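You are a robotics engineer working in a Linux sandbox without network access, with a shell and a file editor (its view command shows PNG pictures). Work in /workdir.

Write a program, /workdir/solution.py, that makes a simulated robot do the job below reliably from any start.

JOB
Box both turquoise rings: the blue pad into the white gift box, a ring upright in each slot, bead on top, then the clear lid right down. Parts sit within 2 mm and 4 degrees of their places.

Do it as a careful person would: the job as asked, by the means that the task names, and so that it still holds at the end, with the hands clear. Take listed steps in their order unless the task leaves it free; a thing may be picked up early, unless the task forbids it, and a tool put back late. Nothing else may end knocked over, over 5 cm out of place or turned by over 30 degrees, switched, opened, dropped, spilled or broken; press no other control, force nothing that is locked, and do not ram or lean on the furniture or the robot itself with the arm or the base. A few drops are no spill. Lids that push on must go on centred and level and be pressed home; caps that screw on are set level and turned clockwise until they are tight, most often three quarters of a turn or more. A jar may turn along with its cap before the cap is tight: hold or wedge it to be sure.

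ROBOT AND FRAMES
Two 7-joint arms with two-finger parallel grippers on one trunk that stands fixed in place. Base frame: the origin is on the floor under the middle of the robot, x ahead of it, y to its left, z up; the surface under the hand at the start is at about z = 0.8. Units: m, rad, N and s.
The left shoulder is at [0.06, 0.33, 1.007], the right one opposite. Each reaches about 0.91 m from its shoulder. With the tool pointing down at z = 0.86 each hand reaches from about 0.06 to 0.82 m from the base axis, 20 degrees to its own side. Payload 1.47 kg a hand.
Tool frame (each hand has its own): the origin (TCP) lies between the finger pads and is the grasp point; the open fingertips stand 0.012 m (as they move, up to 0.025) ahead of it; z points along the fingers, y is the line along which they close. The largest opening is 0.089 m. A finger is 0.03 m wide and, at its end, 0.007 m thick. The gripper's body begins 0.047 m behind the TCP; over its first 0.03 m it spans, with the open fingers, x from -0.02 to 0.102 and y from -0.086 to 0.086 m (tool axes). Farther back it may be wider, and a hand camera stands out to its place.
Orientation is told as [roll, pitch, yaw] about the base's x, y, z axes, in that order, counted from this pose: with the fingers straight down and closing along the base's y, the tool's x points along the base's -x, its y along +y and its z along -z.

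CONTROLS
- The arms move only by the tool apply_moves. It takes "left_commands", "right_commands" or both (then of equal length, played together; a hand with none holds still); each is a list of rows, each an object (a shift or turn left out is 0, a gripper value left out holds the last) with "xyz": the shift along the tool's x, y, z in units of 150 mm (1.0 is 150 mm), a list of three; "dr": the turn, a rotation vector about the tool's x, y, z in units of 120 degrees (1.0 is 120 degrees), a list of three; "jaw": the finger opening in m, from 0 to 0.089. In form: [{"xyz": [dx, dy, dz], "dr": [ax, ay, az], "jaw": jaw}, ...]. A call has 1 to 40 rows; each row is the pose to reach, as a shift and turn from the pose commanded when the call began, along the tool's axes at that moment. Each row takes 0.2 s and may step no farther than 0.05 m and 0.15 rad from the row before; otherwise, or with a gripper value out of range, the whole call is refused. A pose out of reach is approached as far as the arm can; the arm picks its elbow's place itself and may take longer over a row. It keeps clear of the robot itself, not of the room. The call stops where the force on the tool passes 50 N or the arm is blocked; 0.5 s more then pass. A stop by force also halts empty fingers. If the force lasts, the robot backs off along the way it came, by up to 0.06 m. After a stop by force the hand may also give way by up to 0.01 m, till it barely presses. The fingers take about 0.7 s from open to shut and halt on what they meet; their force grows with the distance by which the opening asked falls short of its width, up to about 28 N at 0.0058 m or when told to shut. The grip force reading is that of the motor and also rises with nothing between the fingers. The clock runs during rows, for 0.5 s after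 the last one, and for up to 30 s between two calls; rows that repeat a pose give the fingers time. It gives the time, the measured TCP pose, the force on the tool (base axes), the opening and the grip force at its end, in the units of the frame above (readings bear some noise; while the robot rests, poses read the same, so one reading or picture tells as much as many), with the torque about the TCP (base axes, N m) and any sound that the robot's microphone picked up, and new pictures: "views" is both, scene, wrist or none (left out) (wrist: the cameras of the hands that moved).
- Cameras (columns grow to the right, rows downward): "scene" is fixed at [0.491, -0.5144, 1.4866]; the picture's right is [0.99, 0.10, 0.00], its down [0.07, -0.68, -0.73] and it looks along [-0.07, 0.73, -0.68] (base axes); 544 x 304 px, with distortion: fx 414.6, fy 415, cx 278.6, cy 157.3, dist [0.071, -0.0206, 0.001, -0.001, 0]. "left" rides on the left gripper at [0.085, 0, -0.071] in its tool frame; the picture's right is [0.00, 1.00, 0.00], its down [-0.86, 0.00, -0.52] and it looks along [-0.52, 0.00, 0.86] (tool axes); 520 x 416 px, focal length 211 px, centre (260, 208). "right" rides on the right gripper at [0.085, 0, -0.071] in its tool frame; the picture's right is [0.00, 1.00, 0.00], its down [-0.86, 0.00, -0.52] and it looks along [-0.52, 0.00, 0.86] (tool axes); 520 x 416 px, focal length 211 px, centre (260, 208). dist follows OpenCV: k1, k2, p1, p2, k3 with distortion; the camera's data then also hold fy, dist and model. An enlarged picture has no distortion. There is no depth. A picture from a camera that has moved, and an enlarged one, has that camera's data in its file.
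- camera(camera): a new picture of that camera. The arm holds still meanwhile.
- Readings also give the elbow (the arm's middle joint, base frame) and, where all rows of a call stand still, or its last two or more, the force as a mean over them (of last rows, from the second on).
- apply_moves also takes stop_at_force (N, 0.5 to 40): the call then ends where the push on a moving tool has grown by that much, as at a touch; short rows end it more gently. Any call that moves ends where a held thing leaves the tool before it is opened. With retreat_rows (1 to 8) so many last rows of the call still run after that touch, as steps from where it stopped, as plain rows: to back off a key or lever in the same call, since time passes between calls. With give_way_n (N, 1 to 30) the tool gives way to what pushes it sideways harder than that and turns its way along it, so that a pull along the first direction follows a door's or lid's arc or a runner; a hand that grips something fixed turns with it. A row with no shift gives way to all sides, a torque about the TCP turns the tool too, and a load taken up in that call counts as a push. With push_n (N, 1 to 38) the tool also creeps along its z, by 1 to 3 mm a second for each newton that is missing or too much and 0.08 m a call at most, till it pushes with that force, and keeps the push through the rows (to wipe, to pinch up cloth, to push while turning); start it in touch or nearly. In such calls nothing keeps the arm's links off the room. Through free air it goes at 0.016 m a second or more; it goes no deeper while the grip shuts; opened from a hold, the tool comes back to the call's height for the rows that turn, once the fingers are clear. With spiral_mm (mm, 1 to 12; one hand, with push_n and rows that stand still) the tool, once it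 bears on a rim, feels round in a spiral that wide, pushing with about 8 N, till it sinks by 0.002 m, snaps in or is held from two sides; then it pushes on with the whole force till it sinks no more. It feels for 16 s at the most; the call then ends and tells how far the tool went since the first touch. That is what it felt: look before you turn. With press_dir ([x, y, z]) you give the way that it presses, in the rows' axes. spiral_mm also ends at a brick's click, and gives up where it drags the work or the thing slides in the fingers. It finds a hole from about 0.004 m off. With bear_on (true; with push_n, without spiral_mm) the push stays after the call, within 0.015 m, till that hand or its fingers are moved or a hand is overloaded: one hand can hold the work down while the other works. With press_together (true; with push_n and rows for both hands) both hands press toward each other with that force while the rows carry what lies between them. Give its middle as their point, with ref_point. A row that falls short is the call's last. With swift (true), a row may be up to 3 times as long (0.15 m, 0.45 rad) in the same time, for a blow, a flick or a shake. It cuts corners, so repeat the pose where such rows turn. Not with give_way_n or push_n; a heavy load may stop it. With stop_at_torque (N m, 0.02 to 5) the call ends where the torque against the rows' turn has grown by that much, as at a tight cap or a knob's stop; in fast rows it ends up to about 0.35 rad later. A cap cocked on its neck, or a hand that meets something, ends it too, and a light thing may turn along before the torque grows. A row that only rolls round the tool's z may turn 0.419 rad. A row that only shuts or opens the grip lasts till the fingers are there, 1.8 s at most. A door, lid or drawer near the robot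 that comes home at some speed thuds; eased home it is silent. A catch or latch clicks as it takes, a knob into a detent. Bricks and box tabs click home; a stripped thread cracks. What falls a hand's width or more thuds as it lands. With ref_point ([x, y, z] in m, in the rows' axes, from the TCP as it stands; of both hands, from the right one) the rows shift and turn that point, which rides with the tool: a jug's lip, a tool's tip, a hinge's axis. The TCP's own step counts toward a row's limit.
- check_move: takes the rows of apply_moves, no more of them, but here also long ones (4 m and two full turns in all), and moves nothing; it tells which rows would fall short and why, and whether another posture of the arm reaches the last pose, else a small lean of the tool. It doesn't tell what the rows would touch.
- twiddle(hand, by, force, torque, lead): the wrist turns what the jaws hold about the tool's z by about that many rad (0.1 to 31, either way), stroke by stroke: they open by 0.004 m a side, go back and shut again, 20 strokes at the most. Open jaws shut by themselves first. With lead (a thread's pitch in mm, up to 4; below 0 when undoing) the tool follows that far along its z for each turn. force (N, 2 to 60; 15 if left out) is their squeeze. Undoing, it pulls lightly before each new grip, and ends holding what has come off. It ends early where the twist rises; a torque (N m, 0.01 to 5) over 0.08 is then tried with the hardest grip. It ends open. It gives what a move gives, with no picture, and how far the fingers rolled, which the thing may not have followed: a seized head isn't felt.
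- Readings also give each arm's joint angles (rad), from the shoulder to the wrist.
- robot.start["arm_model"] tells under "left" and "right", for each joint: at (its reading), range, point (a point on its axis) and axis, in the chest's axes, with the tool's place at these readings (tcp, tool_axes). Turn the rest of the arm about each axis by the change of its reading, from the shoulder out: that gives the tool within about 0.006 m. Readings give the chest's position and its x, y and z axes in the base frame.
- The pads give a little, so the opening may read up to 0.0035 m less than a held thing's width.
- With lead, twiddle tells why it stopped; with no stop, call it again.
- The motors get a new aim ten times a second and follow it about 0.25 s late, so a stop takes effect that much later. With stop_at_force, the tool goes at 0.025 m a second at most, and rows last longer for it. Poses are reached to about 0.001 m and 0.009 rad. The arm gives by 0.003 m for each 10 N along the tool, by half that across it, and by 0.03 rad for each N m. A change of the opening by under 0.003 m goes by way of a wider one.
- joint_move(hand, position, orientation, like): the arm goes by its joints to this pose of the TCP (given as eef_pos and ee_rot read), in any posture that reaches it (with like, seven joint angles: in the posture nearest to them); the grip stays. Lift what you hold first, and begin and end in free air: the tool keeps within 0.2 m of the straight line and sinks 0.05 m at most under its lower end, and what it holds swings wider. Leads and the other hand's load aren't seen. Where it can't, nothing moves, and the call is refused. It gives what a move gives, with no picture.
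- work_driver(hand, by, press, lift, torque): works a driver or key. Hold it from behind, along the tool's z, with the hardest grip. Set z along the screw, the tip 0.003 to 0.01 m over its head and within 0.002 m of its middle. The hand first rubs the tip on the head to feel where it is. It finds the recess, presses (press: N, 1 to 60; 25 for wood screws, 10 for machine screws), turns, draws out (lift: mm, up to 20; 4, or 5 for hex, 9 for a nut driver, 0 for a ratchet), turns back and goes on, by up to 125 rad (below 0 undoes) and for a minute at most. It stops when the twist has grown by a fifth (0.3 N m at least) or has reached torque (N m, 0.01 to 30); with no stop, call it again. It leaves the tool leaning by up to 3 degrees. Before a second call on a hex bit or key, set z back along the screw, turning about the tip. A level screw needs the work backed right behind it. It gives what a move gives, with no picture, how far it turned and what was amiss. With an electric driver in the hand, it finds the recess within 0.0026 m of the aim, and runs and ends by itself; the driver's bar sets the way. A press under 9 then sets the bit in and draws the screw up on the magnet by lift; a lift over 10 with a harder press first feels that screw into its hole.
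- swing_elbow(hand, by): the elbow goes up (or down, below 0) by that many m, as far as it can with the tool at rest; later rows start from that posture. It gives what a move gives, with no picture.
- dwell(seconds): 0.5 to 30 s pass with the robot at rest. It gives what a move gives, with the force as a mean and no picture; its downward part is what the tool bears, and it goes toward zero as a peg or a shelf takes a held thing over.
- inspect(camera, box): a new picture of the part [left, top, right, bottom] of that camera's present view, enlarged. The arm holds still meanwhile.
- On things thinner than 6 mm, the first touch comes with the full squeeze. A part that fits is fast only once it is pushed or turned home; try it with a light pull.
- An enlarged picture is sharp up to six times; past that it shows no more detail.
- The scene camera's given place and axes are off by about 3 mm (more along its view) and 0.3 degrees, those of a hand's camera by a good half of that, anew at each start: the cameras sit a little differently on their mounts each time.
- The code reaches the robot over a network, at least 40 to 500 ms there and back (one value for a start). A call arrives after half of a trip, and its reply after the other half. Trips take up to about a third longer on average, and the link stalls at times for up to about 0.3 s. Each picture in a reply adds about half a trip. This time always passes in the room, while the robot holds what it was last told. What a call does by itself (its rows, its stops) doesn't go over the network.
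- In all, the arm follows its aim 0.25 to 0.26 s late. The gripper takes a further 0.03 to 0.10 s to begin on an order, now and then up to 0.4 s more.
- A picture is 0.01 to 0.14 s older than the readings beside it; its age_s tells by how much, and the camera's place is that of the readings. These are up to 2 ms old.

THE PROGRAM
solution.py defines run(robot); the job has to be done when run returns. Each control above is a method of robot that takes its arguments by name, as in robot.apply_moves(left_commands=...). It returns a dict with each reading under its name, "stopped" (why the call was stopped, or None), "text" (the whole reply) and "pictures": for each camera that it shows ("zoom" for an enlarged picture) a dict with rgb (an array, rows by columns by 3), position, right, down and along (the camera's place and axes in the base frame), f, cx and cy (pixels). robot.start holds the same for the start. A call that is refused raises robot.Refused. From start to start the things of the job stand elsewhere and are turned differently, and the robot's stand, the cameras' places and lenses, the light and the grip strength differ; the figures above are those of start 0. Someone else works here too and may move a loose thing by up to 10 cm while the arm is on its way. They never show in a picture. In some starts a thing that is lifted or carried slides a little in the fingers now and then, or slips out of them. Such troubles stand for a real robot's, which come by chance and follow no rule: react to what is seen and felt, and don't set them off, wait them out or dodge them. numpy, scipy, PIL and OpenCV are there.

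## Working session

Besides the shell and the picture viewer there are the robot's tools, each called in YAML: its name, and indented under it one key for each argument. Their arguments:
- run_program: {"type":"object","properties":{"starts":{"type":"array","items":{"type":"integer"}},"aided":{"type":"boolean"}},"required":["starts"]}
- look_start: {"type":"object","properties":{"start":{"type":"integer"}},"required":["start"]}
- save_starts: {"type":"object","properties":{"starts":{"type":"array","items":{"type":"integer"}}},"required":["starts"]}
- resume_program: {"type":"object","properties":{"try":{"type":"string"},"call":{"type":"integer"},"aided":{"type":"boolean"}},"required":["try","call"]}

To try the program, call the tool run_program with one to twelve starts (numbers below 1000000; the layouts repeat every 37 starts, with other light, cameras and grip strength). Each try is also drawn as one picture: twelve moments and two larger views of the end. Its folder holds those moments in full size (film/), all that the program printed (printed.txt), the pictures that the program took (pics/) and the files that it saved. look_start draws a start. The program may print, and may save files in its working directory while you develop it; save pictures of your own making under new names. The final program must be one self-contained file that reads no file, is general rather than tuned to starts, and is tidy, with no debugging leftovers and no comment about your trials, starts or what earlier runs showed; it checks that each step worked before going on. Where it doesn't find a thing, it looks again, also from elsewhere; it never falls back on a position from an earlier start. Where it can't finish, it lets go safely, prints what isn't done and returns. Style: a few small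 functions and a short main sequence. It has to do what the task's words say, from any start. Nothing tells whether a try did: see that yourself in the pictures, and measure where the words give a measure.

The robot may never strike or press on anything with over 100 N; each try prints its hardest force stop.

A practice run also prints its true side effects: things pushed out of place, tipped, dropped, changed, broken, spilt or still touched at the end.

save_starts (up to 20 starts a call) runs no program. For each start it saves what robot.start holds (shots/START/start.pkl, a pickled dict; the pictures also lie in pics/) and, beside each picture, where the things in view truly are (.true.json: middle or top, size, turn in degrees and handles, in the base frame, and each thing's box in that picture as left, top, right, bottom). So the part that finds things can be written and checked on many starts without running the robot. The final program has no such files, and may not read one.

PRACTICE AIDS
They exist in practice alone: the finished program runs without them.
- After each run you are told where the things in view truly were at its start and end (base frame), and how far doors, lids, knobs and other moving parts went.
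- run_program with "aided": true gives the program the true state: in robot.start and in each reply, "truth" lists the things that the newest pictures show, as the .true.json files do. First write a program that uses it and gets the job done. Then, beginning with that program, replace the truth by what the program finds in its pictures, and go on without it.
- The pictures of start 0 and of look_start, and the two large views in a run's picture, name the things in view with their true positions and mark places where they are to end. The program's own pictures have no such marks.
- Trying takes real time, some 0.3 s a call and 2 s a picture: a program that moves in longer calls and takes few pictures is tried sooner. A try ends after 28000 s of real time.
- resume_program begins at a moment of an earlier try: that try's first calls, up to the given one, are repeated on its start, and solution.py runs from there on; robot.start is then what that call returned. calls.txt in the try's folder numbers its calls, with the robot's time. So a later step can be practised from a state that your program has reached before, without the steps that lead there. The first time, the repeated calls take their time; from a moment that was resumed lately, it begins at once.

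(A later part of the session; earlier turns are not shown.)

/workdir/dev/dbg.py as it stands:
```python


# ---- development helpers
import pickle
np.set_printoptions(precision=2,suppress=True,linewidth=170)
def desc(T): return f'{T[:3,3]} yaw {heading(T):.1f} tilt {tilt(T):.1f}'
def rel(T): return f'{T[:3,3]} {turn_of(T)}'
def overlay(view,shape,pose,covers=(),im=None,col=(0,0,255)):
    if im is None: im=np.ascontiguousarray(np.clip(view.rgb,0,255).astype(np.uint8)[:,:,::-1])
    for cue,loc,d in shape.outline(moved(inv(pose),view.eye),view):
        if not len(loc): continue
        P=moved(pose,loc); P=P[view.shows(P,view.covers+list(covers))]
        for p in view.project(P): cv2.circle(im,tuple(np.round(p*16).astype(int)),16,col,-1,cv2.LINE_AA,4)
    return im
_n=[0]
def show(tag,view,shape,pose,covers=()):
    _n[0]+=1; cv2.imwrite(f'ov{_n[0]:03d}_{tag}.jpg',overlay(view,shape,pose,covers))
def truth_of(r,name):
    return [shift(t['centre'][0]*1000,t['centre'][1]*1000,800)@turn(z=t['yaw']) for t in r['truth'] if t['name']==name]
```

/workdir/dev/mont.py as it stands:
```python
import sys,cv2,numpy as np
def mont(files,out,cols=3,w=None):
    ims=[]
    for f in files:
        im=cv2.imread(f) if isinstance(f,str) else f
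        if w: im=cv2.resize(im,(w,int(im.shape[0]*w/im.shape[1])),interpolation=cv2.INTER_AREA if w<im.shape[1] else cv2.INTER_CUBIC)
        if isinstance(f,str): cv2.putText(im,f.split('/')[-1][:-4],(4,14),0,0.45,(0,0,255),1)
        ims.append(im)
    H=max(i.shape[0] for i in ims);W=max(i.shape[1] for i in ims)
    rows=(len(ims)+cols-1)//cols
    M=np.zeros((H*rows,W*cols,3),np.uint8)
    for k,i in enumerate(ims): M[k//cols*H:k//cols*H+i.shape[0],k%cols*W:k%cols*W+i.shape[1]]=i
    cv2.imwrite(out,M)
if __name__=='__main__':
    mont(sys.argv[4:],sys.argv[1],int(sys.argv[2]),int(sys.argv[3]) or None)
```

View /workdir/view/a.png

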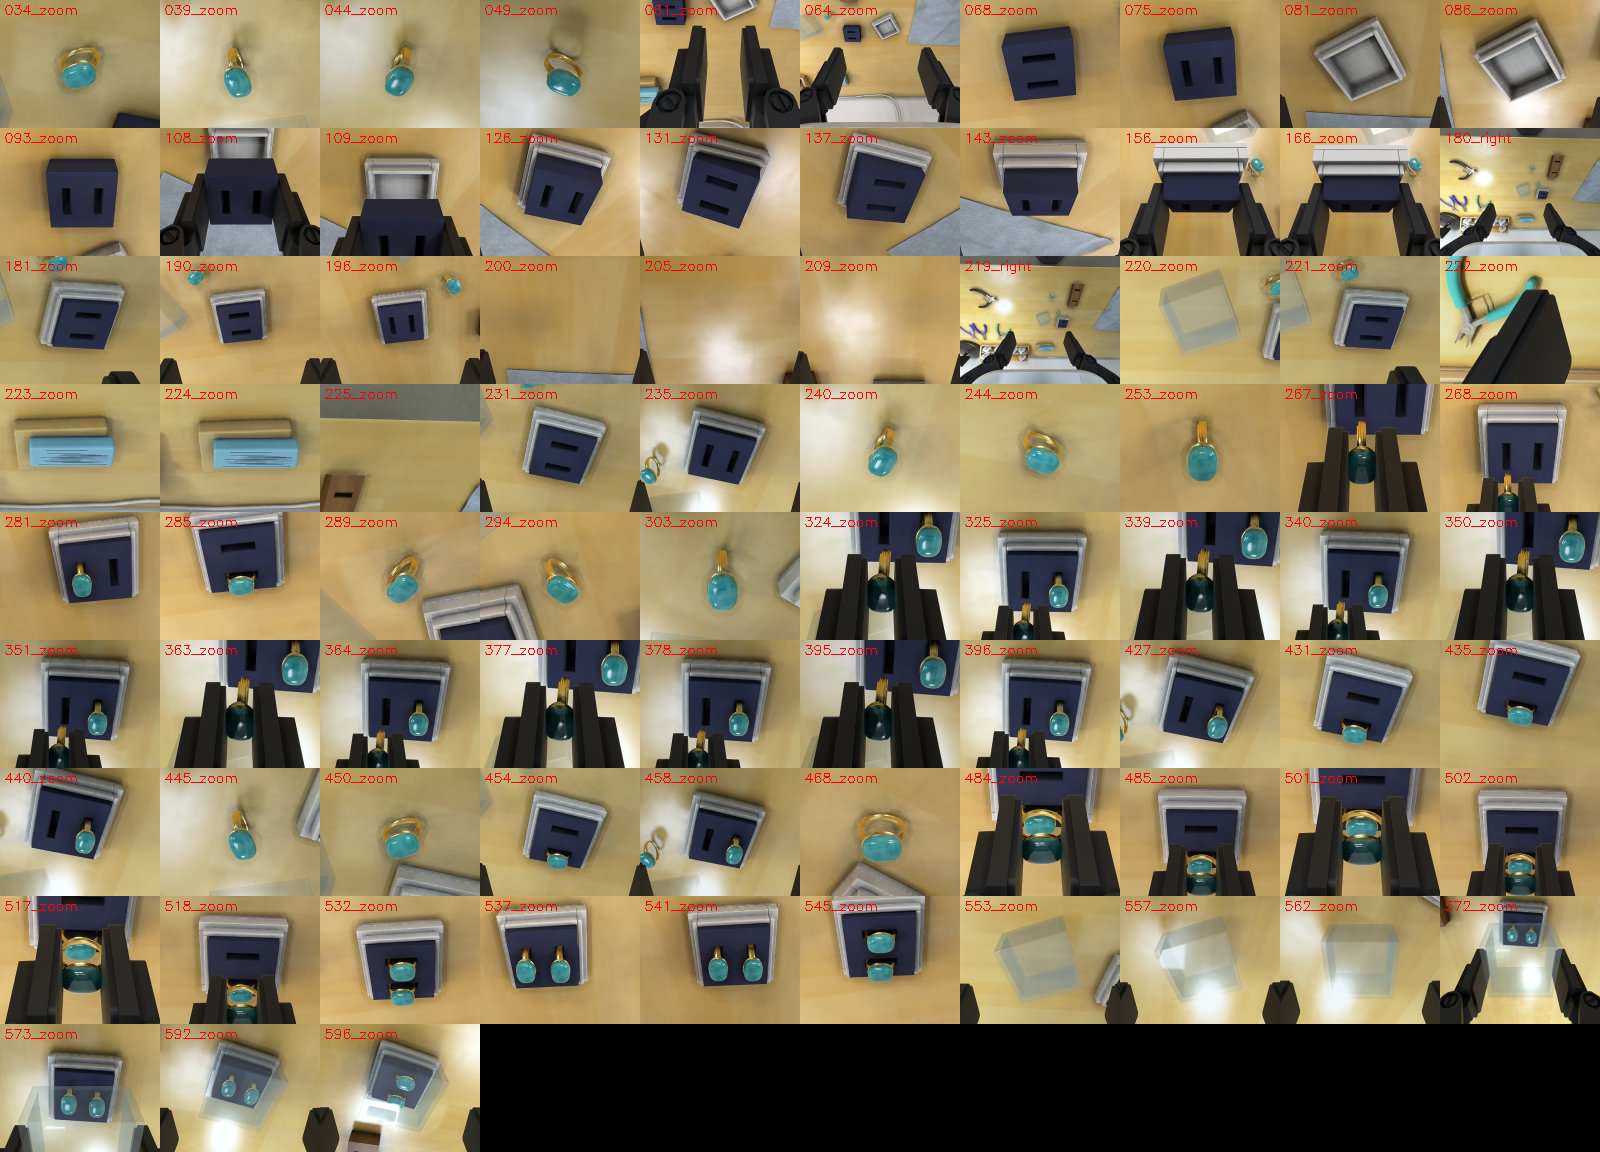

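View /workdir/runs/050_start773/film.png

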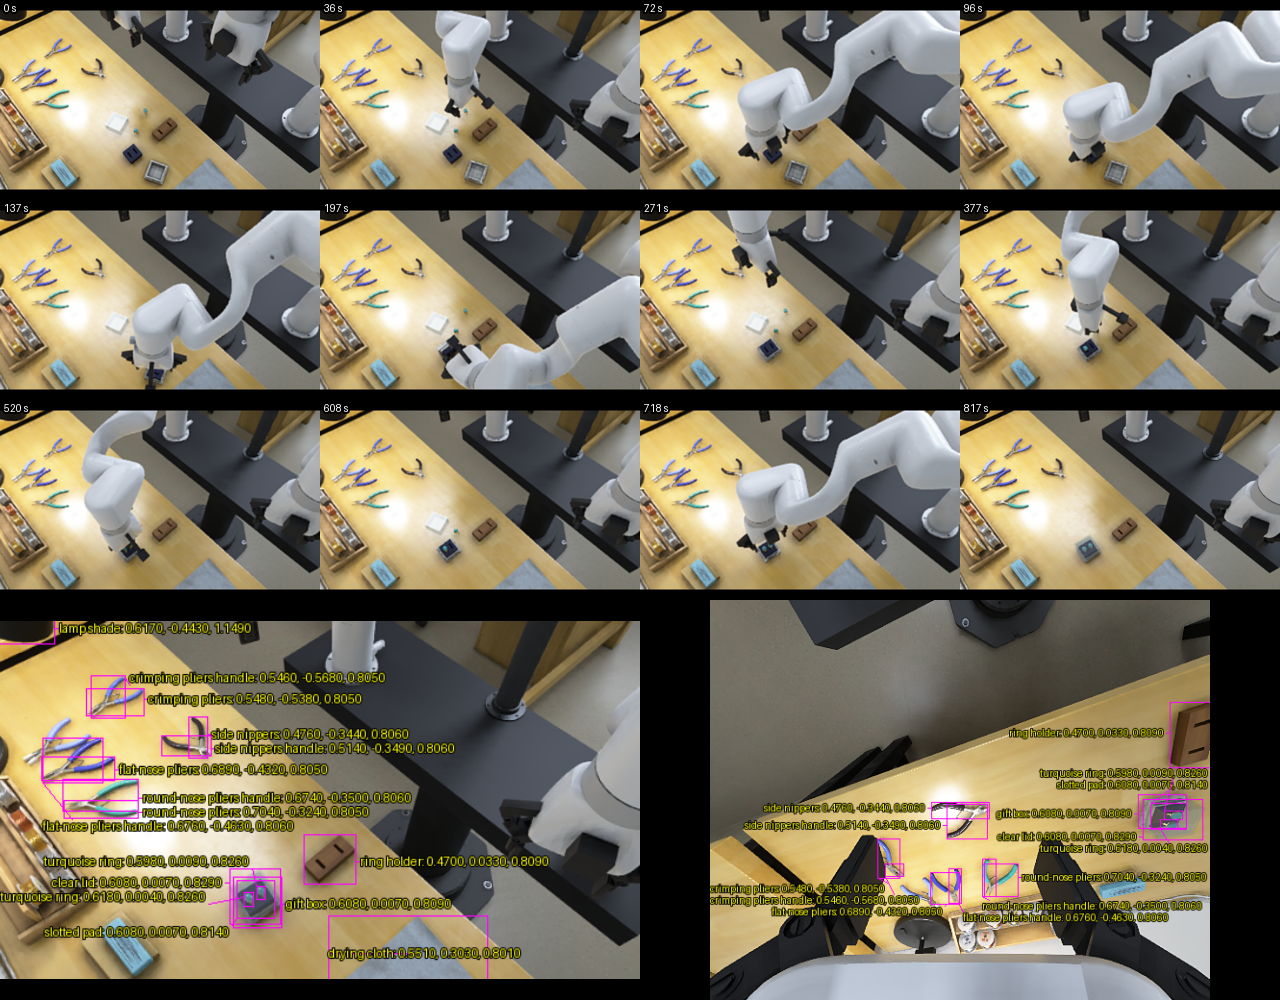

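View /workdir/view/c.png

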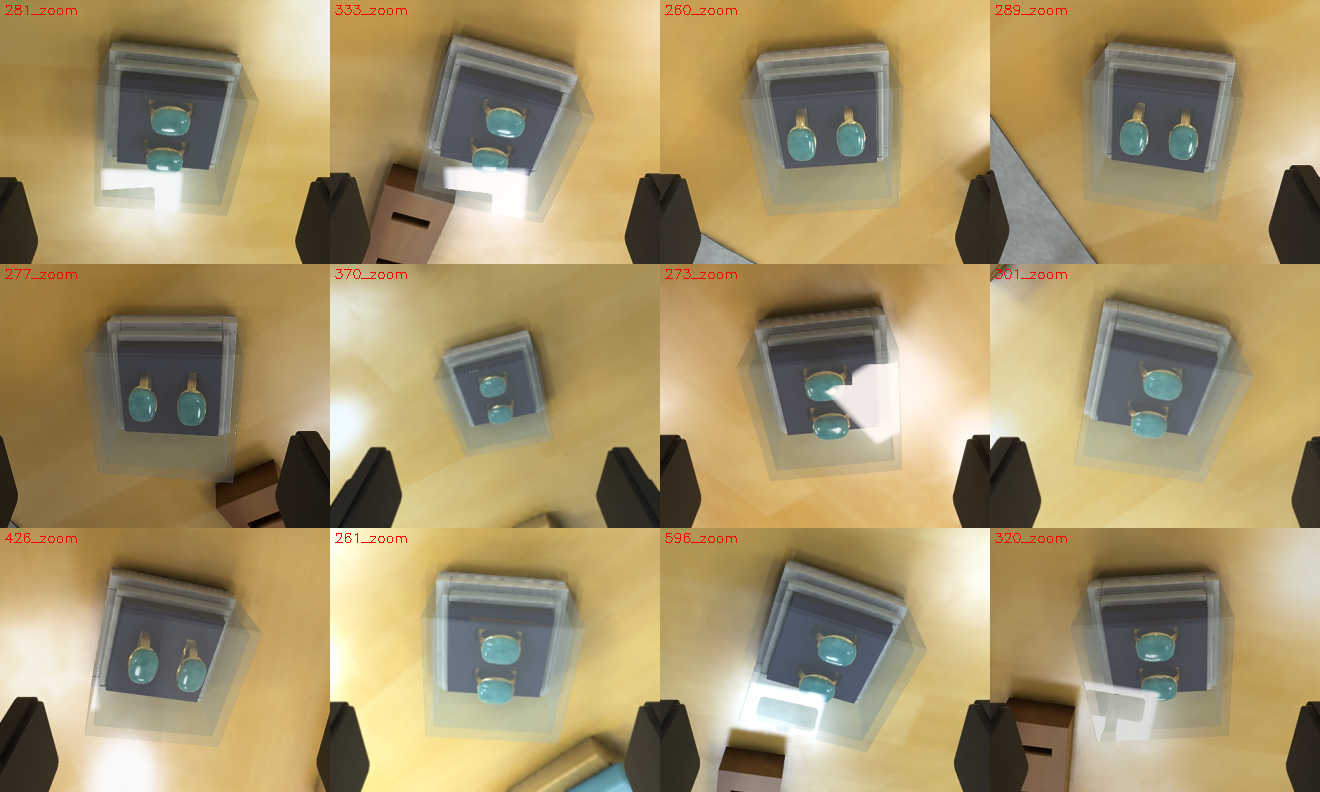

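```bash
cd /workdir && cp solution.py dev/final_050.py && sed -n 420,1130p solution.py | grep -n "" | sed -n 1,5p >/dev/null; wc -l src/*; cat build.sh; grep -n "class Arm" src/*; cat src/c_*.py
```

```text
  260 src/a_geom.py
  449 src/b_vision.py
  206 src/c_arm.py
  202 src/d_bench.py
  251 src/e_plan.py
  257 src/f_steps.py
 1625 total
#!/bin/sh
cd /workdir
if [ "$1" = final ]; then cat src/*.py > solution.py
elif [ "$1" = sab ]; then (cat src/*.py dev/dbg.py dev/trace.py | sed 's/for _ in range(36):/for _ in range(50):/'; echo "SAB=dict($2); SEED=${3:-0}"; cat dev/sab.py) > solution.py
else cat src/*.py dev/dbg.py dev/trace.py > solution.py; fi
python3 -m py_compile solution.py && wc -l solution.py
src/c_arm.py:27:class Arm:


# ---------------------------------------------------------------- the arms

DOWN = np.diag([-1.0, 1.0, -1.0, 1.0])    # the tool with its fingers straight down
WIDE = 88.0                               # finger opening that clears the camera's view
CLEAR = TABLE + 46                        # no part that stands by itself is as high as this
STRETCH = 625.0                           # the farthest that a wrist gets from its shoulder
BODY = np.vstack([corners(solid) for solid in (
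    cuboid(20, 75, (-47, -80)), cuboid(40, 65, (-80, -260)),
    cuboid((-52, -20), 18, (-78, -122)), cuboid((68, 100), 16, (-62, -100)))])


def lowest(pose, points):
    """The height of the lowest of these points, in a pose or a stack of them."""
    return (pose[..., 2, :3] @ points.T).min(-1) + pose[..., 2, 3]


def finger_corners(opening):
    return np.vstack([corners(solid) for solid in finger_solids(opening)])


# A part in the fingers: its pose in the tool frame, its width, and the pose it was taken from.
Load = namedtuple("Load", "part held width origin")


class Arm:
    """One arm with its gripper and camera; skyline() is the height from which it moves freely."""

    def __init__(self, robot, side, skyline):
        self.robot, self.side, self.sign = robot, side, 1 if side == "left" else -1
        self.skyline = skyline
        self.shoulder = 1000 * np.array(robot.start["chest position"]) + [60, 330 * self.sign, 0]
        self.rest = shift(360, 300 * self.sign, TABLE + 250) @ turn(z=20 * self.sign) @ DOWN
        self.read(robot.start)
        self.aim, self.lens = self.pose, robot.start["pictures"][side]
        camera = shift(*1000 * np.array(self.lens["position"]))
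        axes = np.array([self.lens[axis] for axis in ("right", "down", "along")]).T
        camera[:3, :3] = Rotation.from_matrix(axes).as_matrix()
        self.mount, self.calibrated = inv(self.pose) @ camera, False
        self.load = None

    def read(self, reply):
        pose = shift(*1000 * np.array(reply[self.side + "_eef_pos"]))
        pose[:3, :3] = Rotation.from_euler("xyz", reply[self.side + "_ee_rot"]).as_matrix()
        self.pose, self.opening = pose @ DOWN, 1000 * reply[self.side + "_opening"]
        self.last_joint = np.degrees(reply[self.side + "_joint angles"][-1])

    def bearing(self, place):
        return np.degrees(np.arctan2(*(place - self.shoulder).T[1::-1]))

    def twist(self, pose):
        """How far the wrist is turned from the arm's direction, in a pose or a stack of them."""
        yaw = np.arctan2(-pose[..., 1, 0] - pose[..., 0, 1], pose[..., 1, 1] - pose[..., 0, 0])
        return (self.sign * (np.degrees(yaw) - self.bearing(pose[..., :3, 3])) + 40) % 360 - 40

    def stretch(self, pose):
        """The distance from the shoulder to the wrist, in a pose or a stack of them."""
        axis = pose[..., :3, 2]
        flange = pose[..., :3, 3] - 247 * axis - self.shoulder
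        across = flange - (flange * axis).sum(-1, keepdims=True) * axis
        return norm(flange - 76 * unit(across), axis=-1)

    def facing(self, place, twist):
        """A pose at a place with this twist, leaning outward as far as the reach demands."""
        ahead = shift(*place) @ turn(z=self.bearing(np.array(place)))
        poses = [ahead @ turn(y=-lean) @ turn(z=self.sign * twist) @ DOWN
                 for lean in range(0, 36, 5)]
        return next((pose for pose in poses if self.stretch(pose) < STRETCH - 20), poses[-1])

    def path(self, start, goal, step, swing=7.5):
        """Poses along a straight line, turning the way that the wrist's range allows."""
        ends = []
        for pose in (start, goal):
            yaw = self.bearing(pose[:3, 3]) + self.sign * self.twist(pose)
            ends.append(np.r_[pose[:3, 3], yaw, turn_of(turn(z=-yaw) @ pose @ DOWN)])
        way = ends[1] - ends[0]
        count = max(norm(way[:3]) / step, (abs(way[3]) + norm(way[4:])) / swing)
        return [shift(*at[:3]) @ turn(z=at[3]) @ turn(*at[4:]) @ DOWN
                for at in np.linspace(*ends, int(count) + 2)[1:]]

    def commands(self, poses, **more):
        steps = [inv(self.aim) @ pose for pose in poses]
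        return {self.side + "_commands": [
            dict(xyz=(step[:3, 3] / 150).tolist(), dr=(turn_of(step) / 120).tolist(), **more)
            for step in steps]}

    def reaches(self, poses):
        """Whether the robot expects to get through these poses in their order."""
        rows = [row for start, goal in zip([self.aim] + poses, poses)
                for row in self.path(start, goal, 300, 60)]
        return "fall short" not in self.robot.check_move(**self.commands(rows))["text"]

    def play(self, poses, jaw=None, **options):
        """Run through poses in one call; tells if it was "stopped" or fell "short", or None."""
        more = {} if jaw is None else {"jaw": float(np.clip(jaw, 0, WIDE)) / 1000}
        reply = self.robot.apply_moves(**self.commands(poses, **more), **options)
        self.read(reply)
        short = "out of reach" in reply["text"]
        end = "stopped" if reply["stopped"] else "short" if short else None
        self.aim = self.pose if end else poses[-1]
        return end

    def follow(self, poses, jaw=None):
        """Run through poses in free air; tells whether the hand came to rest at the last."""
        poses = poses + poses[-1:] * 2
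        for first in range(0, len(poses), 20):
            end = self.play(poses[first:first + 20], jaw)
            if end == "stopped" and self.load and not self.holds(self.load.width):
                raise Trouble(f"the {self.load.part.name} has slipped out of the fingers")
            if end == "stopped":
                raise Trouble(f"the {self.side} hand met something")
            if end:
                break
        miss = inv(poses[-1]) @ self.pose
        there = alike(poses[-1], self.pose, 2.5, 1.5)
        share = 0.3 if there and not end else 1.0
        self.aim = poses[-1] @ shift(*share * miss[:3, 3]) @ turn(*share * turn_of(miss))
        return there

    def raise_elbow(self):
        """With the elbow on top, the joints stay far from their ends."""
        self.read(self.robot.swing_elbow(hand=self.side, by=0.3))

    def unwind(self):
        """The last joint should read about 180 less than the twist, and not a full turn more."""
        if self.last_joint > self.twist(self.pose):
            self.follow([self.aim @ turn(z=self.sign * angle) for angle in range(7, 180, 7)])

    def approach(self, goal, jaw=None, step=35.0):
        """Go straight to a goal, or as near to it as the arm gets."""
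        for _ in range(3):
            if self.follow(self.path(self.aim, goal, step), jaw):
                return
            self.raise_elbow()

    def move(self, goal, jaw=None, step=35.0):
        self.approach(goal, jaw, step)
        if not alike(self.pose, goal, 6, 4):
            raise Trouble(f"the {self.side} hand did not get where it was sent")

    def above(self, pose):
        """The pose raised until the hand and its load clear everything on the bench."""
        points = [BODY, finger_corners(20)]
        if self.load:    # it may slide down in the fingers
            shape, up = self.load.part.shape, pose[2, :3]
            points.append(moved(self.load.held, shape.skin) - up * shape.radius / 4)
        return shift(z=max(0, self.skyline() - lowest(pose, np.vstack(points)))) @ pose

    def travel(self, goal, jaw=None):
        """Rise, cross the bench and stop over a goal."""
        if self.above(self.aim)[2, 3] > self.aim[2, 3] + 2:
            self.move(self.above(self.aim), step=10)
        goal = self.above(goal)
        self.unwind()
        self.raise_elbow()
        there = self.follow([self.above(pose) for pose in self.path(self.aim, goal, 30)], jaw)
        self.raise_elbow()
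        if not there:
            self.approach(goal, jaw)

    def settle(self, goal, tolerance):
        """Get the measured pose onto the goal; the arm ignores small steps, so it hops."""
        for attempt in range(10):
            miss = norm((goal - self.pose)[:3, 3] * [1, 1, 0.4])
            if miss < tolerance + 0.03 * attempt and gap(goal, self.pose)[1] < 0.7:
                return
            self.follow([shift(z=2.5) @ goal, goal])

    def feel(self, goal, force=3.0, step=1.0):
        """Go toward a goal until something pushes back; tells how far above it that was."""
        poses = self.path(self.aim, goal, max(step, gap(self.aim, goal)[0] / 37))
        ended = self.play(poses + [goal], stop_at_force=force)
        return self.pose[2, 3] - goal[2, 3] if ended else 0.0

    def grip(self, jaw):
        self.play([self.aim] * 3, jaw)

    def holds(self, width):
        return -3.8 < self.opening - width < 2

    def look(self, point=None, radius=None):
        """The camera's whole view, or an enlarged one of a ball round a point."""
        camera = self.pose @ self.mount
        if point is None:
            picture = self.robot.camera(camera=self.side)["pictures"][self.side]
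            return View(picture, camera, self.pose, self.opening)
        whole, size = View(self.lens, camera, self.pose, 0), np.array(self.lens["rgb"].shape[1::-1])
        half = size * np.clip(1.1 * radius * whole.scale(point) / size[1], 1 / 12, 0.5)
        corner = np.clip(whole.project(point) - half, 0, size - 2 * half)
        box = np.r_[corner.astype(int), corner.astype(int) + (2 * half).astype(int)].tolist()
        picture = self.robot.inspect(camera=self.side, box=box)["pictures"]["zoom"]
        return View(picture, camera, self.pose, self.opening)

    def calibrate(self):
        """Find where the camera really sits, from the outline of the hand's own fingers."""
        views = []
        for jaw in (20, 75):
            self.grip(jaw)
            view = self.look(moved(self.pose, [0, 0, 8]), 21 + 0.44 * jaw)
            view.covers = []
            views.append(view)
        pose, quality = refine(Fingers(), self.pose, views, (4, 4, 4, 0.15, 0.15, 0.15),
                               reaches=(7, 5, 3, 1.5, 0.7, 0.5))
        if quality > 0.8:
            self.mount, self.calibrated = inv(pose) @ self.pose @ self.mount, True
```

```bash
cd /workdir && cat dev/sum2.sh; ls dev; awk '$1>=85 && $1<=135' runs/050_start773/calls.txt | tr '\n' ';'; echo; echo; awk '$1>=255 && $1<=375' runs/050_start773/calls.txt | tr '\n' ';'
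```

```text
#!/bin/sh
for d in "$@"; do echo "== $d"; python3 - $d <<'PY'
import sys,re,numpy as np
out=[]
for l in open(sys.argv[1]+'/trace.txt'):
    B=re.findall(r'\[([^\]]*)\]',l); t=B[0]
    if 'ROUTE' in l and 'cost' in l:
        m=re.search(r'ROUTE (.*) (left|right) to (.*) cost \S+ w (\S+) gc (\S+)',l); ln=re.findall(r'ln(\d+)',l)
        out.append(f"\n[{t}] {m[1].split()[0]}>{m[3]} {m[2][0]} w{m[4]} gc{float(m[5]):.0f} l{'/'.join(ln)}:")
    elif 'in hand' in l:
        v=np.array(B[1].split(),float);a=np.array(B[2].split(),float);q=float(l.split(' q ')[1].split()[0])
        if np.linalg.norm(v)>1 or np.linalg.norm(a)>3 or q<.7: out.append(f" hand({' '.join('%.1f'%x for x in v)}|{' '.join('%.0f'%x for x in a)} q{q})")
    elif 'feel' in l and 'stop' in l: out.append(' s%.1f'%float(B[1].split()[2]))
    elif 'left the tool' in l: out.append(' DROP')
    elif 'Trouble' in l: out.append(f' [{t}]'+l.split('Trouble:')[1].strip()[-32:]+';')
    elif 'NOT SEATED' in l: out.append(f" NS({' '.join('%.1f'%float(x) for x in B[1].split())}|{' '.join('%.0f'%float(x) for x in B[2].split())})")
    elif 'boxed' in l or 'Not in' in l or 'STOP' in l: out.append(' '+l.strip()[:70])
print(''.join(out).strip())
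PY
done
base.py
dbg.py
ds.py
e5.py
e6.py
e7.py
e8.py
explore1.py
explore2.py
explore3.py
explore4.py
final_034.py
final_040.py
final_050.py
g1.py
m1.py
m2.py
m3.py
m4.py
m5.py
meas.py
mont.py
mounts.pkl
mounts2.pkl
off.py
probe.py
sab.py
sab_roll.py
src_016
src_022
src_025
src_027
src_029
src_033
src_040
src_048
st1.py
st2.py
st3.py
st4.py
sum.sh
sum2.sh
t1.py
t10.py
t11.py
t12.py
t13.py
t14.py
t15.py
t16.py
t17.py
t18.py
t19.py
t2.py
t20.py
t21.py
t22.py
t23.py
t24.py
t25.py
t26.py
t27.py
t28.py
t3.py
t30.py
t31.py
t32.py
t33.py
t34.py
t35.py
t36.py
t37.py
t38.py
t39.py
t4.py
t40.py
t41.py
t42.py
t43.py
t44.py
t45.py
t46.py
t47.py
t5.py
t8.py
t9.py
trace.py
85 104.7 s apply_moves;86 105.6 s swing_elbow;87 107.5 s apply_moves;88 108.4 s swing_elbow;89 109.6 s apply_moves;90 109.8 s inspect;91 110.0 s inspect;92 111.3 s apply_moves;93 115.0 s apply_moves;94 116.4 s apply_moves;95 117.8 s apply_moves;96 119.3 s apply_moves;97 120.8 s apply_moves;98 122.2 s apply_moves;99 125.2 s apply_moves;100 126.6 s apply_moves;101 128.7 s apply_moves;102 129.6 s swing_elbow;103 131.3 s apply_moves;104 132.2 s swing_elbow;105 132.3 s inspect;106 133.4 s swing_elbow;107 137.0 s apply_moves;108 137.9 s swing_elbow;109 138.1 s inspect;110 140.0 s swing_elbow;111 144.6 s apply_moves;112 146.7 s apply_moves;113 147.6 s swing_elbow;114 147.7 s inspect;115 152.2 s check_move;116 153.2 s swing_elbow;117 157.0 s apply_moves;118 158.0 s swing_elbow;119 158.1 s inspect;120 159.4 s apply_moves;121 162.2 s apply_moves;122 164.1 s apply_moves;123 165.6 s apply_moves;124 167.0 s apply_moves;125 168.7 s apply_moves;126 170.7 s apply_moves;127 171.6 s swing_elbow;128 175.6 s apply_moves;129 176.6 s swing_elbow;130 176.7 s inspect;131 178.0 s apply_moves;132 183.0 s apply_moves;133 185.0 s apply_moves;134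 186.0 s swing_elbow;135 187.2 s apply_moves;

255 362.1 s inspect;256 364.1 s swing_elbow;257 367.9 s apply_moves;258 369.1 s swing_elbow;259 369.2 s check_move;260 370.2 s swing_elbow;261 373.8 s apply_moves;262 374.8 s swing_elbow;263 376.0 s apply_moves;264 376.2 s inspect;265 377.5 s apply_moves;266 380.3 s apply_moves;267 382.2 s apply_moves;268 383.6 s apply_moves;269 385.0 s apply_moves;270 386.4 s apply_moves;271 387.9 s apply_moves;272 389.3 s apply_moves;273 390.8 s apply_moves;274 392.2 s apply_moves;275 393.6 s apply_moves;276 395.1 s apply_moves;277 396.5 s apply_moves;278 397.9 s apply_moves;279 400.0 s apply_moves;280 400.9 s swing_elbow;281 402.9 s apply_moves;282 403.9 s swing_elbow;283 404.0 s inspect;284 405.7 s inspect;285 407.0 s apply_moves;286 409.9 s apply_moves;287 411.3 s apply_moves;288 412.7 s apply_moves;289 414.2 s apply_moves;290 415.6 s apply_moves;291 417.0 s apply_moves;292 422.9 s apply_moves;293 424.7 s apply_moves;294 425.7 s swing_elbow;295 427.0 s apply_moves;296 427.9 s swing_elbow;297 428.0 s inspect;298 428.4 s inspect;299 429.8 s apply_moves;300 432.6 s apply_moves;301 434.1 s apply_moves;302 440.5 s apply_moves;303 442.3 s apply_moves;304 443.2 s swing_elbow;305 444.5 s apply_moves;306 445.4 s swing_elbow;307 445.6 s inspect;308 445.9 s inspect;309 447.3 s apply_moves;310 450.1 s apply_moves;311 451.5 s apply_moves;312 453.0 s apply_moves;313 454.4 s apply_moves;314 455.8 s apply_moves;315 461.8 s apply_moves;316 463.6 s apply_moves;317 464.6 s swing_elbow;318 465.8 s apply_moves;319 466.8 s swing_elbow;320 466.9 s inspect;321 467.3 s inspect;322 469.0 s apply_moves;323 471.8 s apply_moves;324 473.3 s apply_moves;325 474.8 s apply_moves;326 476.2 s apply_moves;327 477.6 s apply_moves;328 482.6 s apply_moves;329 484.5 s apply_moves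;330 485.4 s swing_elbow;331 486.6 s apply_moves;332 487.6 s swing_elbow;333 487.7 s inspect;334 488.1 s inspect;335 489.5 s apply_moves;336 492.3 s apply_moves;337 493.7 s apply_moves;338 495.2 s apply_moves;339 496.6 s apply_moves;340 498.0 s apply_moves;341 499.5 s apply_moves;342 500.9 s apply_moves;343 502.3 s apply_moves;344 503.8 s apply_moves;345 506.3 s apply_moves;346 507.9 s apply_moves;347 508.8 s swing_elbow;348 510.1 s apply_moves;349 511.0 s swing_elbow;350 511.2 s inspect;351 511.6 s inspect;352 512.9 s apply_moves;353 515.7 s apply_moves;354 517.2 s apply_moves;355 518.6 s apply_moves;356 520.0 s apply_moves;357 521.5 s apply_moves;358 522.9 s apply_moves;359 526.1 s apply_moves;360 527.7 s apply_moves;361 528.6 s swing_elbow;362 530.7 s apply_moves;363 531.6 s swing_elbow;364 532.8 s apply_moves;365 536.7 s apply_moves;366 538.1 s apply_moves;367 539.6 s apply_moves;368 541.0 s apply_moves;369 542.5 s apply_moves;370 543.9 s apply_moves;371 545.3 s apply_moves;372 546.8 s apply_moves;373 548.2 s apply_moves;374 554.7 s apply_moves;375 556.1 s apply_moves;
```

```bash
cd /workdir && cat src/d_bench.py; sed -n 1,22p src/e_plan.py; cat dev/trace.py; grep -n "def with_swing" -B28 -A22 src/b_vision.py
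```

```text
# ---------------------------------------------------------------- where things are

VANTAGES = [(510, 110, 25), (620, 110, 20), (560, 20, 120), (570, 100, 200)]    # x, |y|, twist
GOOD = 0.6    # the least quality of a fit that is believed


class Part:
    def __init__(self, name, shape):
        self.name, self.shape = name, shape
        self.pose = None       # None while it is lost
        self.sure = False      # measured from close by, and not disturbed since
        self.fell = None       # where a block left the fingers; it may lie anyhow until placed
        self.placed = False    # last seen in the place that the job has for it
        self.views = []        # from the latest close look
        self.missed_by = None  # the arm whose close look did not show it

    @property
    def middle(self):
        return moved(self.pose, self.shape.middle)

    def near(self, other, distance):
        known = self.pose is not None and other.pose is not None
        return known and norm((self.middle - other.middle)[:2]) < distance


class Bench:
    """The two arms and what is known of the parts."""

    def __init__(self, robot):
        self.arms = [Arm(robot, side, self.skyline) for side in ("right", "left")]
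        self.pad, self.holder = Part("pad", PAD), Part("ring holder", HOLDER)
        self.box, self.lid = Part("box", BOX), Part("lid", LID)
        self.rings = [Part("first ring", RING), Part("second ring", RING)]
        self.parts = [self.pad, self.holder, self.box, self.lid] + self.rings
        self.flops = []        # the tool's poses at grasps that came to nothing
        self.reopenings = 0

    def others(self, part):
        return [other for other in self.parts if other is not part and other.pose is not None]

    def covers(self, part):
        """The solids that may hide a part's edges, or be taken for those of a clear one."""
        margin = np.array([[-2], [2]]) * part.shape.clear
        return [(other.pose, [solid + margin for solid in other.shape.solids])
                for other in self.others(part) if not other.shape.clear]

    def skyline(self):
        """A height above all parts on the bench; one that fell may lie on top of the others."""
        loads = [arm.load.part for arm in self.arms if arm.load]
        loose = [part for part in self.parts if part not in loads]
        tops = [moved(part.pose, part.shape.skin)[:, 2].max() + 4 for part in loose
                if part.pose is not None]
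        unsure = any(part.fell is not None and not part.sure for part in loose)
        return max([CLEAR + 34 * unsure] + tops)

    def centre(self):
        return np.mean([part.middle for part in self.others(None)] + [(560, 0, TABLE)], axis=0)

    def beads(self, but=None):
        return [moved(ring.pose, RING.bead) for ring in self.others(but) if ring.shape is RING]

    def use(self, arm):
        """Make room for an arm and see that its camera is calibrated."""
        other = self.arms[arm is self.arms[0]]
        if gap(other.pose, other.rest)[0] > 10:
            other.travel(other.rest, WIDE)
        for x, y, twist in VANTAGES:
            if not arm.calibrated:
                arm.travel(arm.facing((x, arm.sign * y, TABLE + 220), twist))
                arm.calibrate()
        return arm

    def observer(self, part):
        """The arm that is best placed to look at a part."""
        return self.use(min(self.arms, key=lambda arm: norm(part.middle - arm.shoulder)
                            + 0.3 * min(norm(part.middle - arm.pose[:3, 3]), 200)
                            + 170 * (arm is part.missed_by)))

    def close_views(self, arm, part, radius):
        """Views of a part from one side after another, the least hidden first."""
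        point = part.middle
        solids = [(other.pose, other.shape.solids) for other in self.others(part)]
        skin = moved(part.pose, part.shape.skin)

        def drawback(pose):
            eye = (pose @ arm.mount)[:3, 3]
            unseen = np.any([hidden(moved(inv(at), skin), moved(inv(at), eye), solid)
                             for at, solid in solids] + [skin[:, 2] < 0], axis=0).mean()
            near = sum(gap(pose, done)[1] < 60 for done in used)
            return unseen + near + abs(arm.twist(pose) - arm.twist(arm.pose)) / 1000

        height = max(CLEAR, point[2] + 25) + 30
        poses, used = [arm.facing((*point[:2], height), twist) for twist in range(20, 291, 45)], []
        while len(used) < 5:
            used.append(poses.pop(int(np.argmin([drawback(pose) for pose in poses]))))
            arm.travel(used[-1], WIDE)
            yield arm.look(point, radius)

    def examine(self, part):
        """Measure a part, and the one that it may sit in, from close by."""
        host, fell = self.pad if part.shape is RING else self.box, part.fell is not None
        hosted = part is not host and part.near(host, 25)
        radius = max(part.shape.radius + 8 + 25 * fell, 38 if hosted else 28)
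        arm, views, fit = self.observer(part), [], Fit(None, 0.0)
        for view in self.close_views(arm, part, radius):
            views.append(view)
            if len(views) < 2:
                continue
            if hosted and len(views) == 2:
                self.refit(host, views)
            covers = self.covers(part)
            if part.shape is RING:
                fit = best([fit] + [fit_ring([other, view], part.middle, self.beads(part), covers)
                                    for other in views[:-1]])
            else:
                anyhow = fell or hosted and len(views) > 2 and fit.quality < GOOD
                fit = best([fit, fit_block(part.shape, part.pose, views[-2:], covers, anyhow)])
            if fit.quality > 0.75 or len(views) > 2 and not 0.35 < fit.quality < GOOD:
                break
        part.sure, part.views = fit.quality > GOOD, views[-2:]
        part.pose, part.missed_by = (fit.pose, None) if part.sure else (None, arm)

    def refit(self, part, views):
        """Correct a block's pose by these views; tells if it was still about there."""
        fit = fit_block(part.shape, part.pose, views, self.covers(part))
        if fit.quality > GOOD:
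            part.pose = fit.pose
        return fit.quality > GOOD

    def seek_block(self, part, arm, view):
        """Look for a block in a wide view and check the likely places in enlarged ones."""
        covers, shape, fit = self.covers(part), part.shape, Fit(None, 0.0)
        guesses = search(shape, view, covers, self.centre(), SPREAD)[:6]
        if shape is LID and self.box.pose is not None:
            guesses.append(self.box.pose @ shift(z=BOX_SHOULDER))
        for guess in guesses:
            if fit.quality < 0.85:
                zoom = arm.look(moved(guess, shape.middle), shape.radius + 15)
                fit = best([fit, fit_block(shape, guess, [zoom], covers)])
        return fit.pose if fit.quality > GOOD + 0.1 else None

    def seek_fallen(self, part, view):
        """Look closely at the likely places round the one where a block fell, and at the box."""
        guesses = search(part.shape, view, self.covers(part), part.fell, SPREAD / 2)[:2]
        if self.box.pose is not None:
            guesses.append(self.box.pose @ shift(z=BOX_SHOULDER))
        for guess in guesses:
            if part.pose is None:
                part.pose = guess
                self.examine(part)

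    def seek_rings(self, arm, view):
        """Look for beads in a wide view, and in enlarged parts of it if too few show there."""
        centre = self.centre()
        tiles = [np.array([x, y, TABLE]) for x in (440, 580, 720) for y in (-240, -80, 80, 240)]
        missing, spots = [ring for ring in self.rings if ring.pose is None], []
        for tile in [None] + sorted(tiles, key=lambda tile: norm(tile - centre)):
            if len(spots) < len(missing) and (tile is None or view.shows(tile[None])[0]):
                spots += self.new_beads(arm, view if tile is None else arm.look(tile, 85), spots)
        for spot in sorted(spots, key=lambda spot: norm(spot - centre)):
            for ring in [ring for ring in missing if ring.pose is None][:1]:
                ring.pose = shift(*spot - RING.bead)
                self.examine(ring)

    def new_beads(self, arm, view, spots):
        """Where a view shows further beads near the other parts, and an enlarged one agrees."""
        found = [spot for spot in bead_spots(view, TABLE + 20)
                 if norm(spot - self.centre()) < SPREAD and 320 < spot[0] < 830
                 and all(norm(np.cross(bead - view.eye, unit(spot - view.eye))) > 9
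                         for bead in self.beads() + spots)]
        return [spot for spot in found
                if any(norm(seen - spot) < 8 for seen in bead_spots(arm.look(spot, 35), spot[2]))]

    def survey(self, first=0):
        """Search for every lost part, from one vantage after another."""
        for (x, y, twist), arm in product(VANTAGES[first:] + VANTAGES[:first], self.arms):
            if all(part.pose is not None for part in self.parts):
                return
            self.use(arm).travel(arm.facing((x, arm.sign * y, TABLE + 220), twist), WIDE)
            view = arm.look()
            for part in self.parts:
                if part.pose is None and part.shape is not RING:
                    part.pose = self.seek_block(part, arm, view)
            self.seek_rings(arm, view)
            for part in self.parts:
                if part.pose is None and part.fell is not None:
                    self.seek_fallen(part, view)

    def find(self, part):
        """Make sure of a part's pose: look closely where it was seen, else search for it."""
        for vantage in (0, 0, 1, 2):
            if part.pose is None:
                self.survey(vantage)
            if part.pose is None:
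                break
            if not part.sure:
                self.examine(part)
            if part.sure:
                return
        raise Trouble(f"the {part.name} cannot be found")


# ---------------------------------------------------------------- grasps and routes

Grasp = namedtuple("Grasp", "hold width cost")    # hold: the tool's pose in the part's frame
Route = namedtuple("Route", "cost part arm grasp opening seat")
# A place for a part, in its host's frame: the part goes in by depth and is let go at drop above.
Seat = namedtuple("Seat", "host pose depth drop cost", defaults=(0.0, 0.0, 0.0))


def grasps_at(frame, faces, width, leans, bites, cost=0.0):
    """Grasps of a frame's origin from above; a bite is (depth, offset sideways, cost)."""
    return [Grasp(frame @ turn(z=face) @ turn(y=lean) @ DOWN
                  @ shift(x=side * aside, z=depth - fingertip(width)), width, cost + extra)
            for face, lean, (depth, aside, extra) in product(faces, leans, bites)
            for side in ((1, -1) if aside else (0,))]


def clearance(tool, opening, points):
    """The distance from the fingers to the nearest of these points; below 0 inside."""
    local = moved(inv(tool), points[norm(points - tool[:3, 3], axis=1) < 85])
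    return min(np.maximum(low - local, local - high).max(1).min(initial=20)


# ---- development tracing
import time as _time
_T=[0.0]
import builtins as _b
def _log(*a):
    with open('trace.txt','a') as f: _b.print(f'[{_T[0]:.0f}]',*a,file=f)
def print(*a): _b.print(f'[{_T[0]:.0f}]',*a); _log(*a)
def _wrap(owner,name,after):
    f=owner[name] if isinstance(owner,dict) else getattr(owner,name)
    def g(*a,**k):
        t=_time.process_time(); r=f(*a,**k); after(r,_time.process_time()-t,*a,**k); return r
    if isinstance(owner,dict): owner[name]=g
    else: setattr(owner,name,g)
G=globals(); NAMES={PAD:'pad',BOX:'box',LID:'lid',HOLDER:'holder',RING:'ring'}
def _ang(arm,q): return "(tw%d ln%d st%d)"%(arm.twist(q),180-tilt(q),arm.stretch(q))
_last=[None]; _LOG=[]
_truth={}
def _read(r,dt,arm,reply):
    _T[0]=reply.get('t',_T[0]); arm.force=np.array(reply[arm.side+'_force']); arm.joints=np.array(reply[arm.side+'_joint angles']); arm.reply=reply
    if _T[0]>1500: raise RuntimeError('too long')
_wrap(Arm,'read',_read)
_wrap(View,'__init__',lambda r,dt,v,pic,*a:setattr(v,'raw',pic['rgb']))
_wrap(Arm,'look',lambda r,dt,*a,**k:_last.__setitem__(0,r))
_wrap(Arm,'calibrate',lambda r,dt,arm:_log('cal',arm.side,arm.calibrated,arm.mount[:3,3]))
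def _play(r,dt,arm,poses,jaw=None,**o):
    if r=='short': _log('  STOP short',[l for l in arm.reply['text'].split('\n') if 'out of reach' in l],arm.joints)
    elif r and 'stop_at_force' not in o: _log('  STOP',arm.reply['stopped'][:90],arm.opening,desc(arm.pose@DOWN))
    if abs(arm.joints[0])>2.2: _log('  STOP? joints',arm.side,arm.joints)
_wrap(Arm,'play',_play)
_wrap(Arm,'feel',lambda r,dt,arm,goal,*a,**k:_log('   feel',(arm.pose-goal)[:3,3],'F',arm.force,'stop' if arm.aim is arm.pose else ''))
_wrap(Arm,'settle',lambda r,dt,arm,goal,*a,**k:_log('   settle',(arm.pose-goal)[:3,3],round(gap(arm.pose,goal)[1],2)))
_wrap(Arm,'reaches',lambda r,dt,arm,p:r or _log('  unreachable',arm.side,[_ang(arm,q) for q in p[1::3]]))
def _fb(r,dt,shape,guess,views,covers,*a):
    _log('  fit',NAMES[shape],desc(r.pose),'q',round(r.quality,2),len(views),'c%.2f'%stands_out(shape,r.pose,views,covers),f'{dt:.1f}s ov{_n[0]+1}'); show(NAMES[shape],views[-1],shape,r.pose,covers)
_wrap(G,'fit_block',_fb)
def _fr(r,dt,views,near,taken,covers):
    _log('  fit ring',r.pose is not None and desc(r.pose),r.pose is not None and moved(r.pose,RING.bead),'q',round(r.quality,2),f'{dt:.1f}s')
    for v in views: show('ring',v,RING,r.pose if r.pose is not None else shift(*near),covers)
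_wrap(G,'fit_ring',_fr)
def _ch(r,dt,bench,part,seats):
    part=r.part
    ends=[p@r.grasp.hold for p in(part.pose,place_of(r.seat))]
    _log('ROUTE',part.name,r.arm.side,'to',r.seat.host and r.seat.host.name,'cost',round(r.cost,1),'w',r.grasp.width,'gc',r.grasp.cost,'open',r.opening,[_ang(r.arm,q) for q in ends],f'{dt:.1f}s')
_wrap(G,'choose',_ch)
def _cp(r,dt,bench,arm,part):
    if part.shape is RING: show('hover',_last[0],RING,part.pose)
_wrap(G,'check_place',_cp)
_wrap(G,'take',lambda r,dt,bench,route:_log(' took',route.part.name,route.arm.opening))
_wrap(G,'roll_upright',lambda r,dt,arm,seat:_log('ROUTE rolled',rel(inv(place_of(seat))@arm.pose@arm.load.held)))
_cl=check_load
def check_load(arm):
    part,held=arm.load[:2]
    try: _cl(arm)
    finally:
        q=refine(part.shape,part.pose,[_last[0]],(.01,)*6).quality
        if part.shape is RING or q<.8: v=_last[0]; pickle.dump((NAMES[part.shape],dict(rgb=v.raw,f=v.focal,cx=v.centre[0]+.5,cy=v.centre[1]+.5),v.camera,v.tool,v.opening,held),open(f'held{_T[0]:.0f}.pkl','wb'))
        _log('  in hand',rel(inv(held)@arm.load[1]),'q',round(q,2),'open',arm.opening); show('held',_last[0],part.shape,part.pose)
def _se(r,dt,bench,part):
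    p=RING.bead if part.shape is RING else np.zeros(3)
    st=min([inv(levelled(s.host.pose)@s.pose)@part.pose for s in seats_of(bench,part)],key=lambda s:norm(s[:3,3])+norm(turn_of(s)))
    if norm(st[:3,3])<25: _log('SEATED' if r else 'NOT SEATED',part.name,moved(st,p)-p,turn_of(st))
_wrap(G,'seated',_se)
_run=run
def run(robot):
    import traceback
    for side in('left','right'):
        if side not in robot.start.get('pictures',{}): robot.start.setdefault('pictures',{})[side]=robot.camera(camera=side)['pictures'][side]
    try: _run(robot)
    except Exception: traceback.print_exc(file=__import__('sys').stdout)
_wrap(G,'insert',lambda r,dt,arm,seat,aside=(0,0):_log('   insert',r,'aside',aside,'drop',seat.drop,'w',arm.load.width))
_wrap(Arm,'travel',lambda r,dt,arm,*a,**k:_log('  joints',arm.side[0],arm.joints,'elbow',round(1000*arm.reply[arm.side+'_elbow'][2]),_ang(arm,arm.pose),arm.pose[:3,3].round()))
_uw=Arm.unwind; _dev=[]
def _unw(arm):
    _log('  wind',arm.side[0],round(arm.last_joint-arm.twist(arm.pose)+180))
    if arm.last_joint>arm.twist(arm.pose): _log('STOP unwind',arm.side)
    _uw(arm)
Arm.unwind=_unw
_wrap(G,'with_swing',lambda r,dt,fit,view:gap(r.pose,fit.pose)[1]>2.7 and _log('STOP swing',turn_of(inv(fit.pose)@r.pose).round()))
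373-        misfit = misfit + np.abs(width - np.ptp(rim @ across)) / 6
374-    return band.mean(1) - 0.12 * misfit
375-
376-
377-def locate_bead(views, near, taken):
378-    """The bead nearest to a point, apart from those taken, and its contours in two views."""
379-    finds = []
380-    for contours in product(*(beads_in(view, near[2]) for view in views)):
381-        bead, miss = meeting_point(views, [middle_of(contour) for contour in contours])
382-        if miss < 2 and TABLE < bead[2] < TABLE + 65 and all(norm(bead - t) > 8 for t in taken):
383-            finds.append((bead, contours))
384-    return min(finds, key=lambda find: norm(find[0] - near), default=(None, None))
385-
386-
387-def band_contrast(pose, view):
388-    """How much more golden a view is within the band's silhouette than just around it."""
389-    line, _, half = RING.band(24)
390-    sections = np.stack([line + out * half[:, :1] * unit(line) + side * half[:, 1:] * [0, 1, 0]
391-                         for out, side in product((0.9, -0.9), repeat=2)], 1)
392-    pixels = view.project(moved(pose, sections)).round().astype(np.int32)
393-    band = np.zeros(view.rgb.shape[:2], np.uint8)
394-    for pair in zip(pixels, pixels[1:]):
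395-        cv2.fillConvexPoly(band, cv2.convexHull(np.vstack(pair)), 1)
396-    size = 3 + 2 * int(view.scale(pose[:3, 3]))
397-    around = cv2.dilate(band, np.ones((size, size))) - band
398-    return cv2.mean(view.cue("blue"), around)[0] - cv2.mean(view.cue("blue"), band)[0]
399-
400-
401:def with_swing(fit, view):
402-    """A better fit of a ring held by its bead's sides, where it swings sooner than it twists.
403-
404-    Seen edge-on, the band's inner wires pass for its outline, so its colour counts too.
405-    """
406-    closing = view.tool[:3, 1]
407-    bead = fit.pose @ shift(*RING.bead)
408-    bead = shift(*closing * ((view.tool - bead)[:3, 3] @ closing)) @ bead
409-
410-    def merit(pose):
411-        return band_contrast(pose, view) - 0.6 * abs(pose[:3, 0] @ closing)
412-
413-    guesses = sorted((bead @ turn(x=x, z=z) @ shift(*-RING.bead)
414-                      for x, z in product(np.arange(-15, 16, 1.5), range(-14, 15, 2))), key=merit)
415-    fits = [refine(RING, guess, [view], (0.5,) * 6, reaches=(0.7, 0.5))
416-            for guess in guesses[-8:] if band_contrast(guess, view) > 0.3]
417-    return max([fit] + fits, key=lambda fit: fit.quality + merit(fit.pose))
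418-
419-
420-def at_rest(fit, views, covers):
421-    """The ring set exactly as it rests by itself on a level face, if the pictures agree."""
422-    for up in (0, 0, 1), (0, 0.988, 0.156), (0, -0.988, 0.156), (0, 0, -1):
423-        swing = np.degrees(np.cross(up, fit.pose[2, :3]))
```

```bash
cd /workdir && P=runs/050_start773/pics; python3 dev/mont.py view/a.png 3 520 $P/108_zoom.png $P/126_zoom.png $P/143_zoom.png $P/324_zoom.png $P/350_zoom.png $P/325_zoom.png
```

```text
(no output)
```

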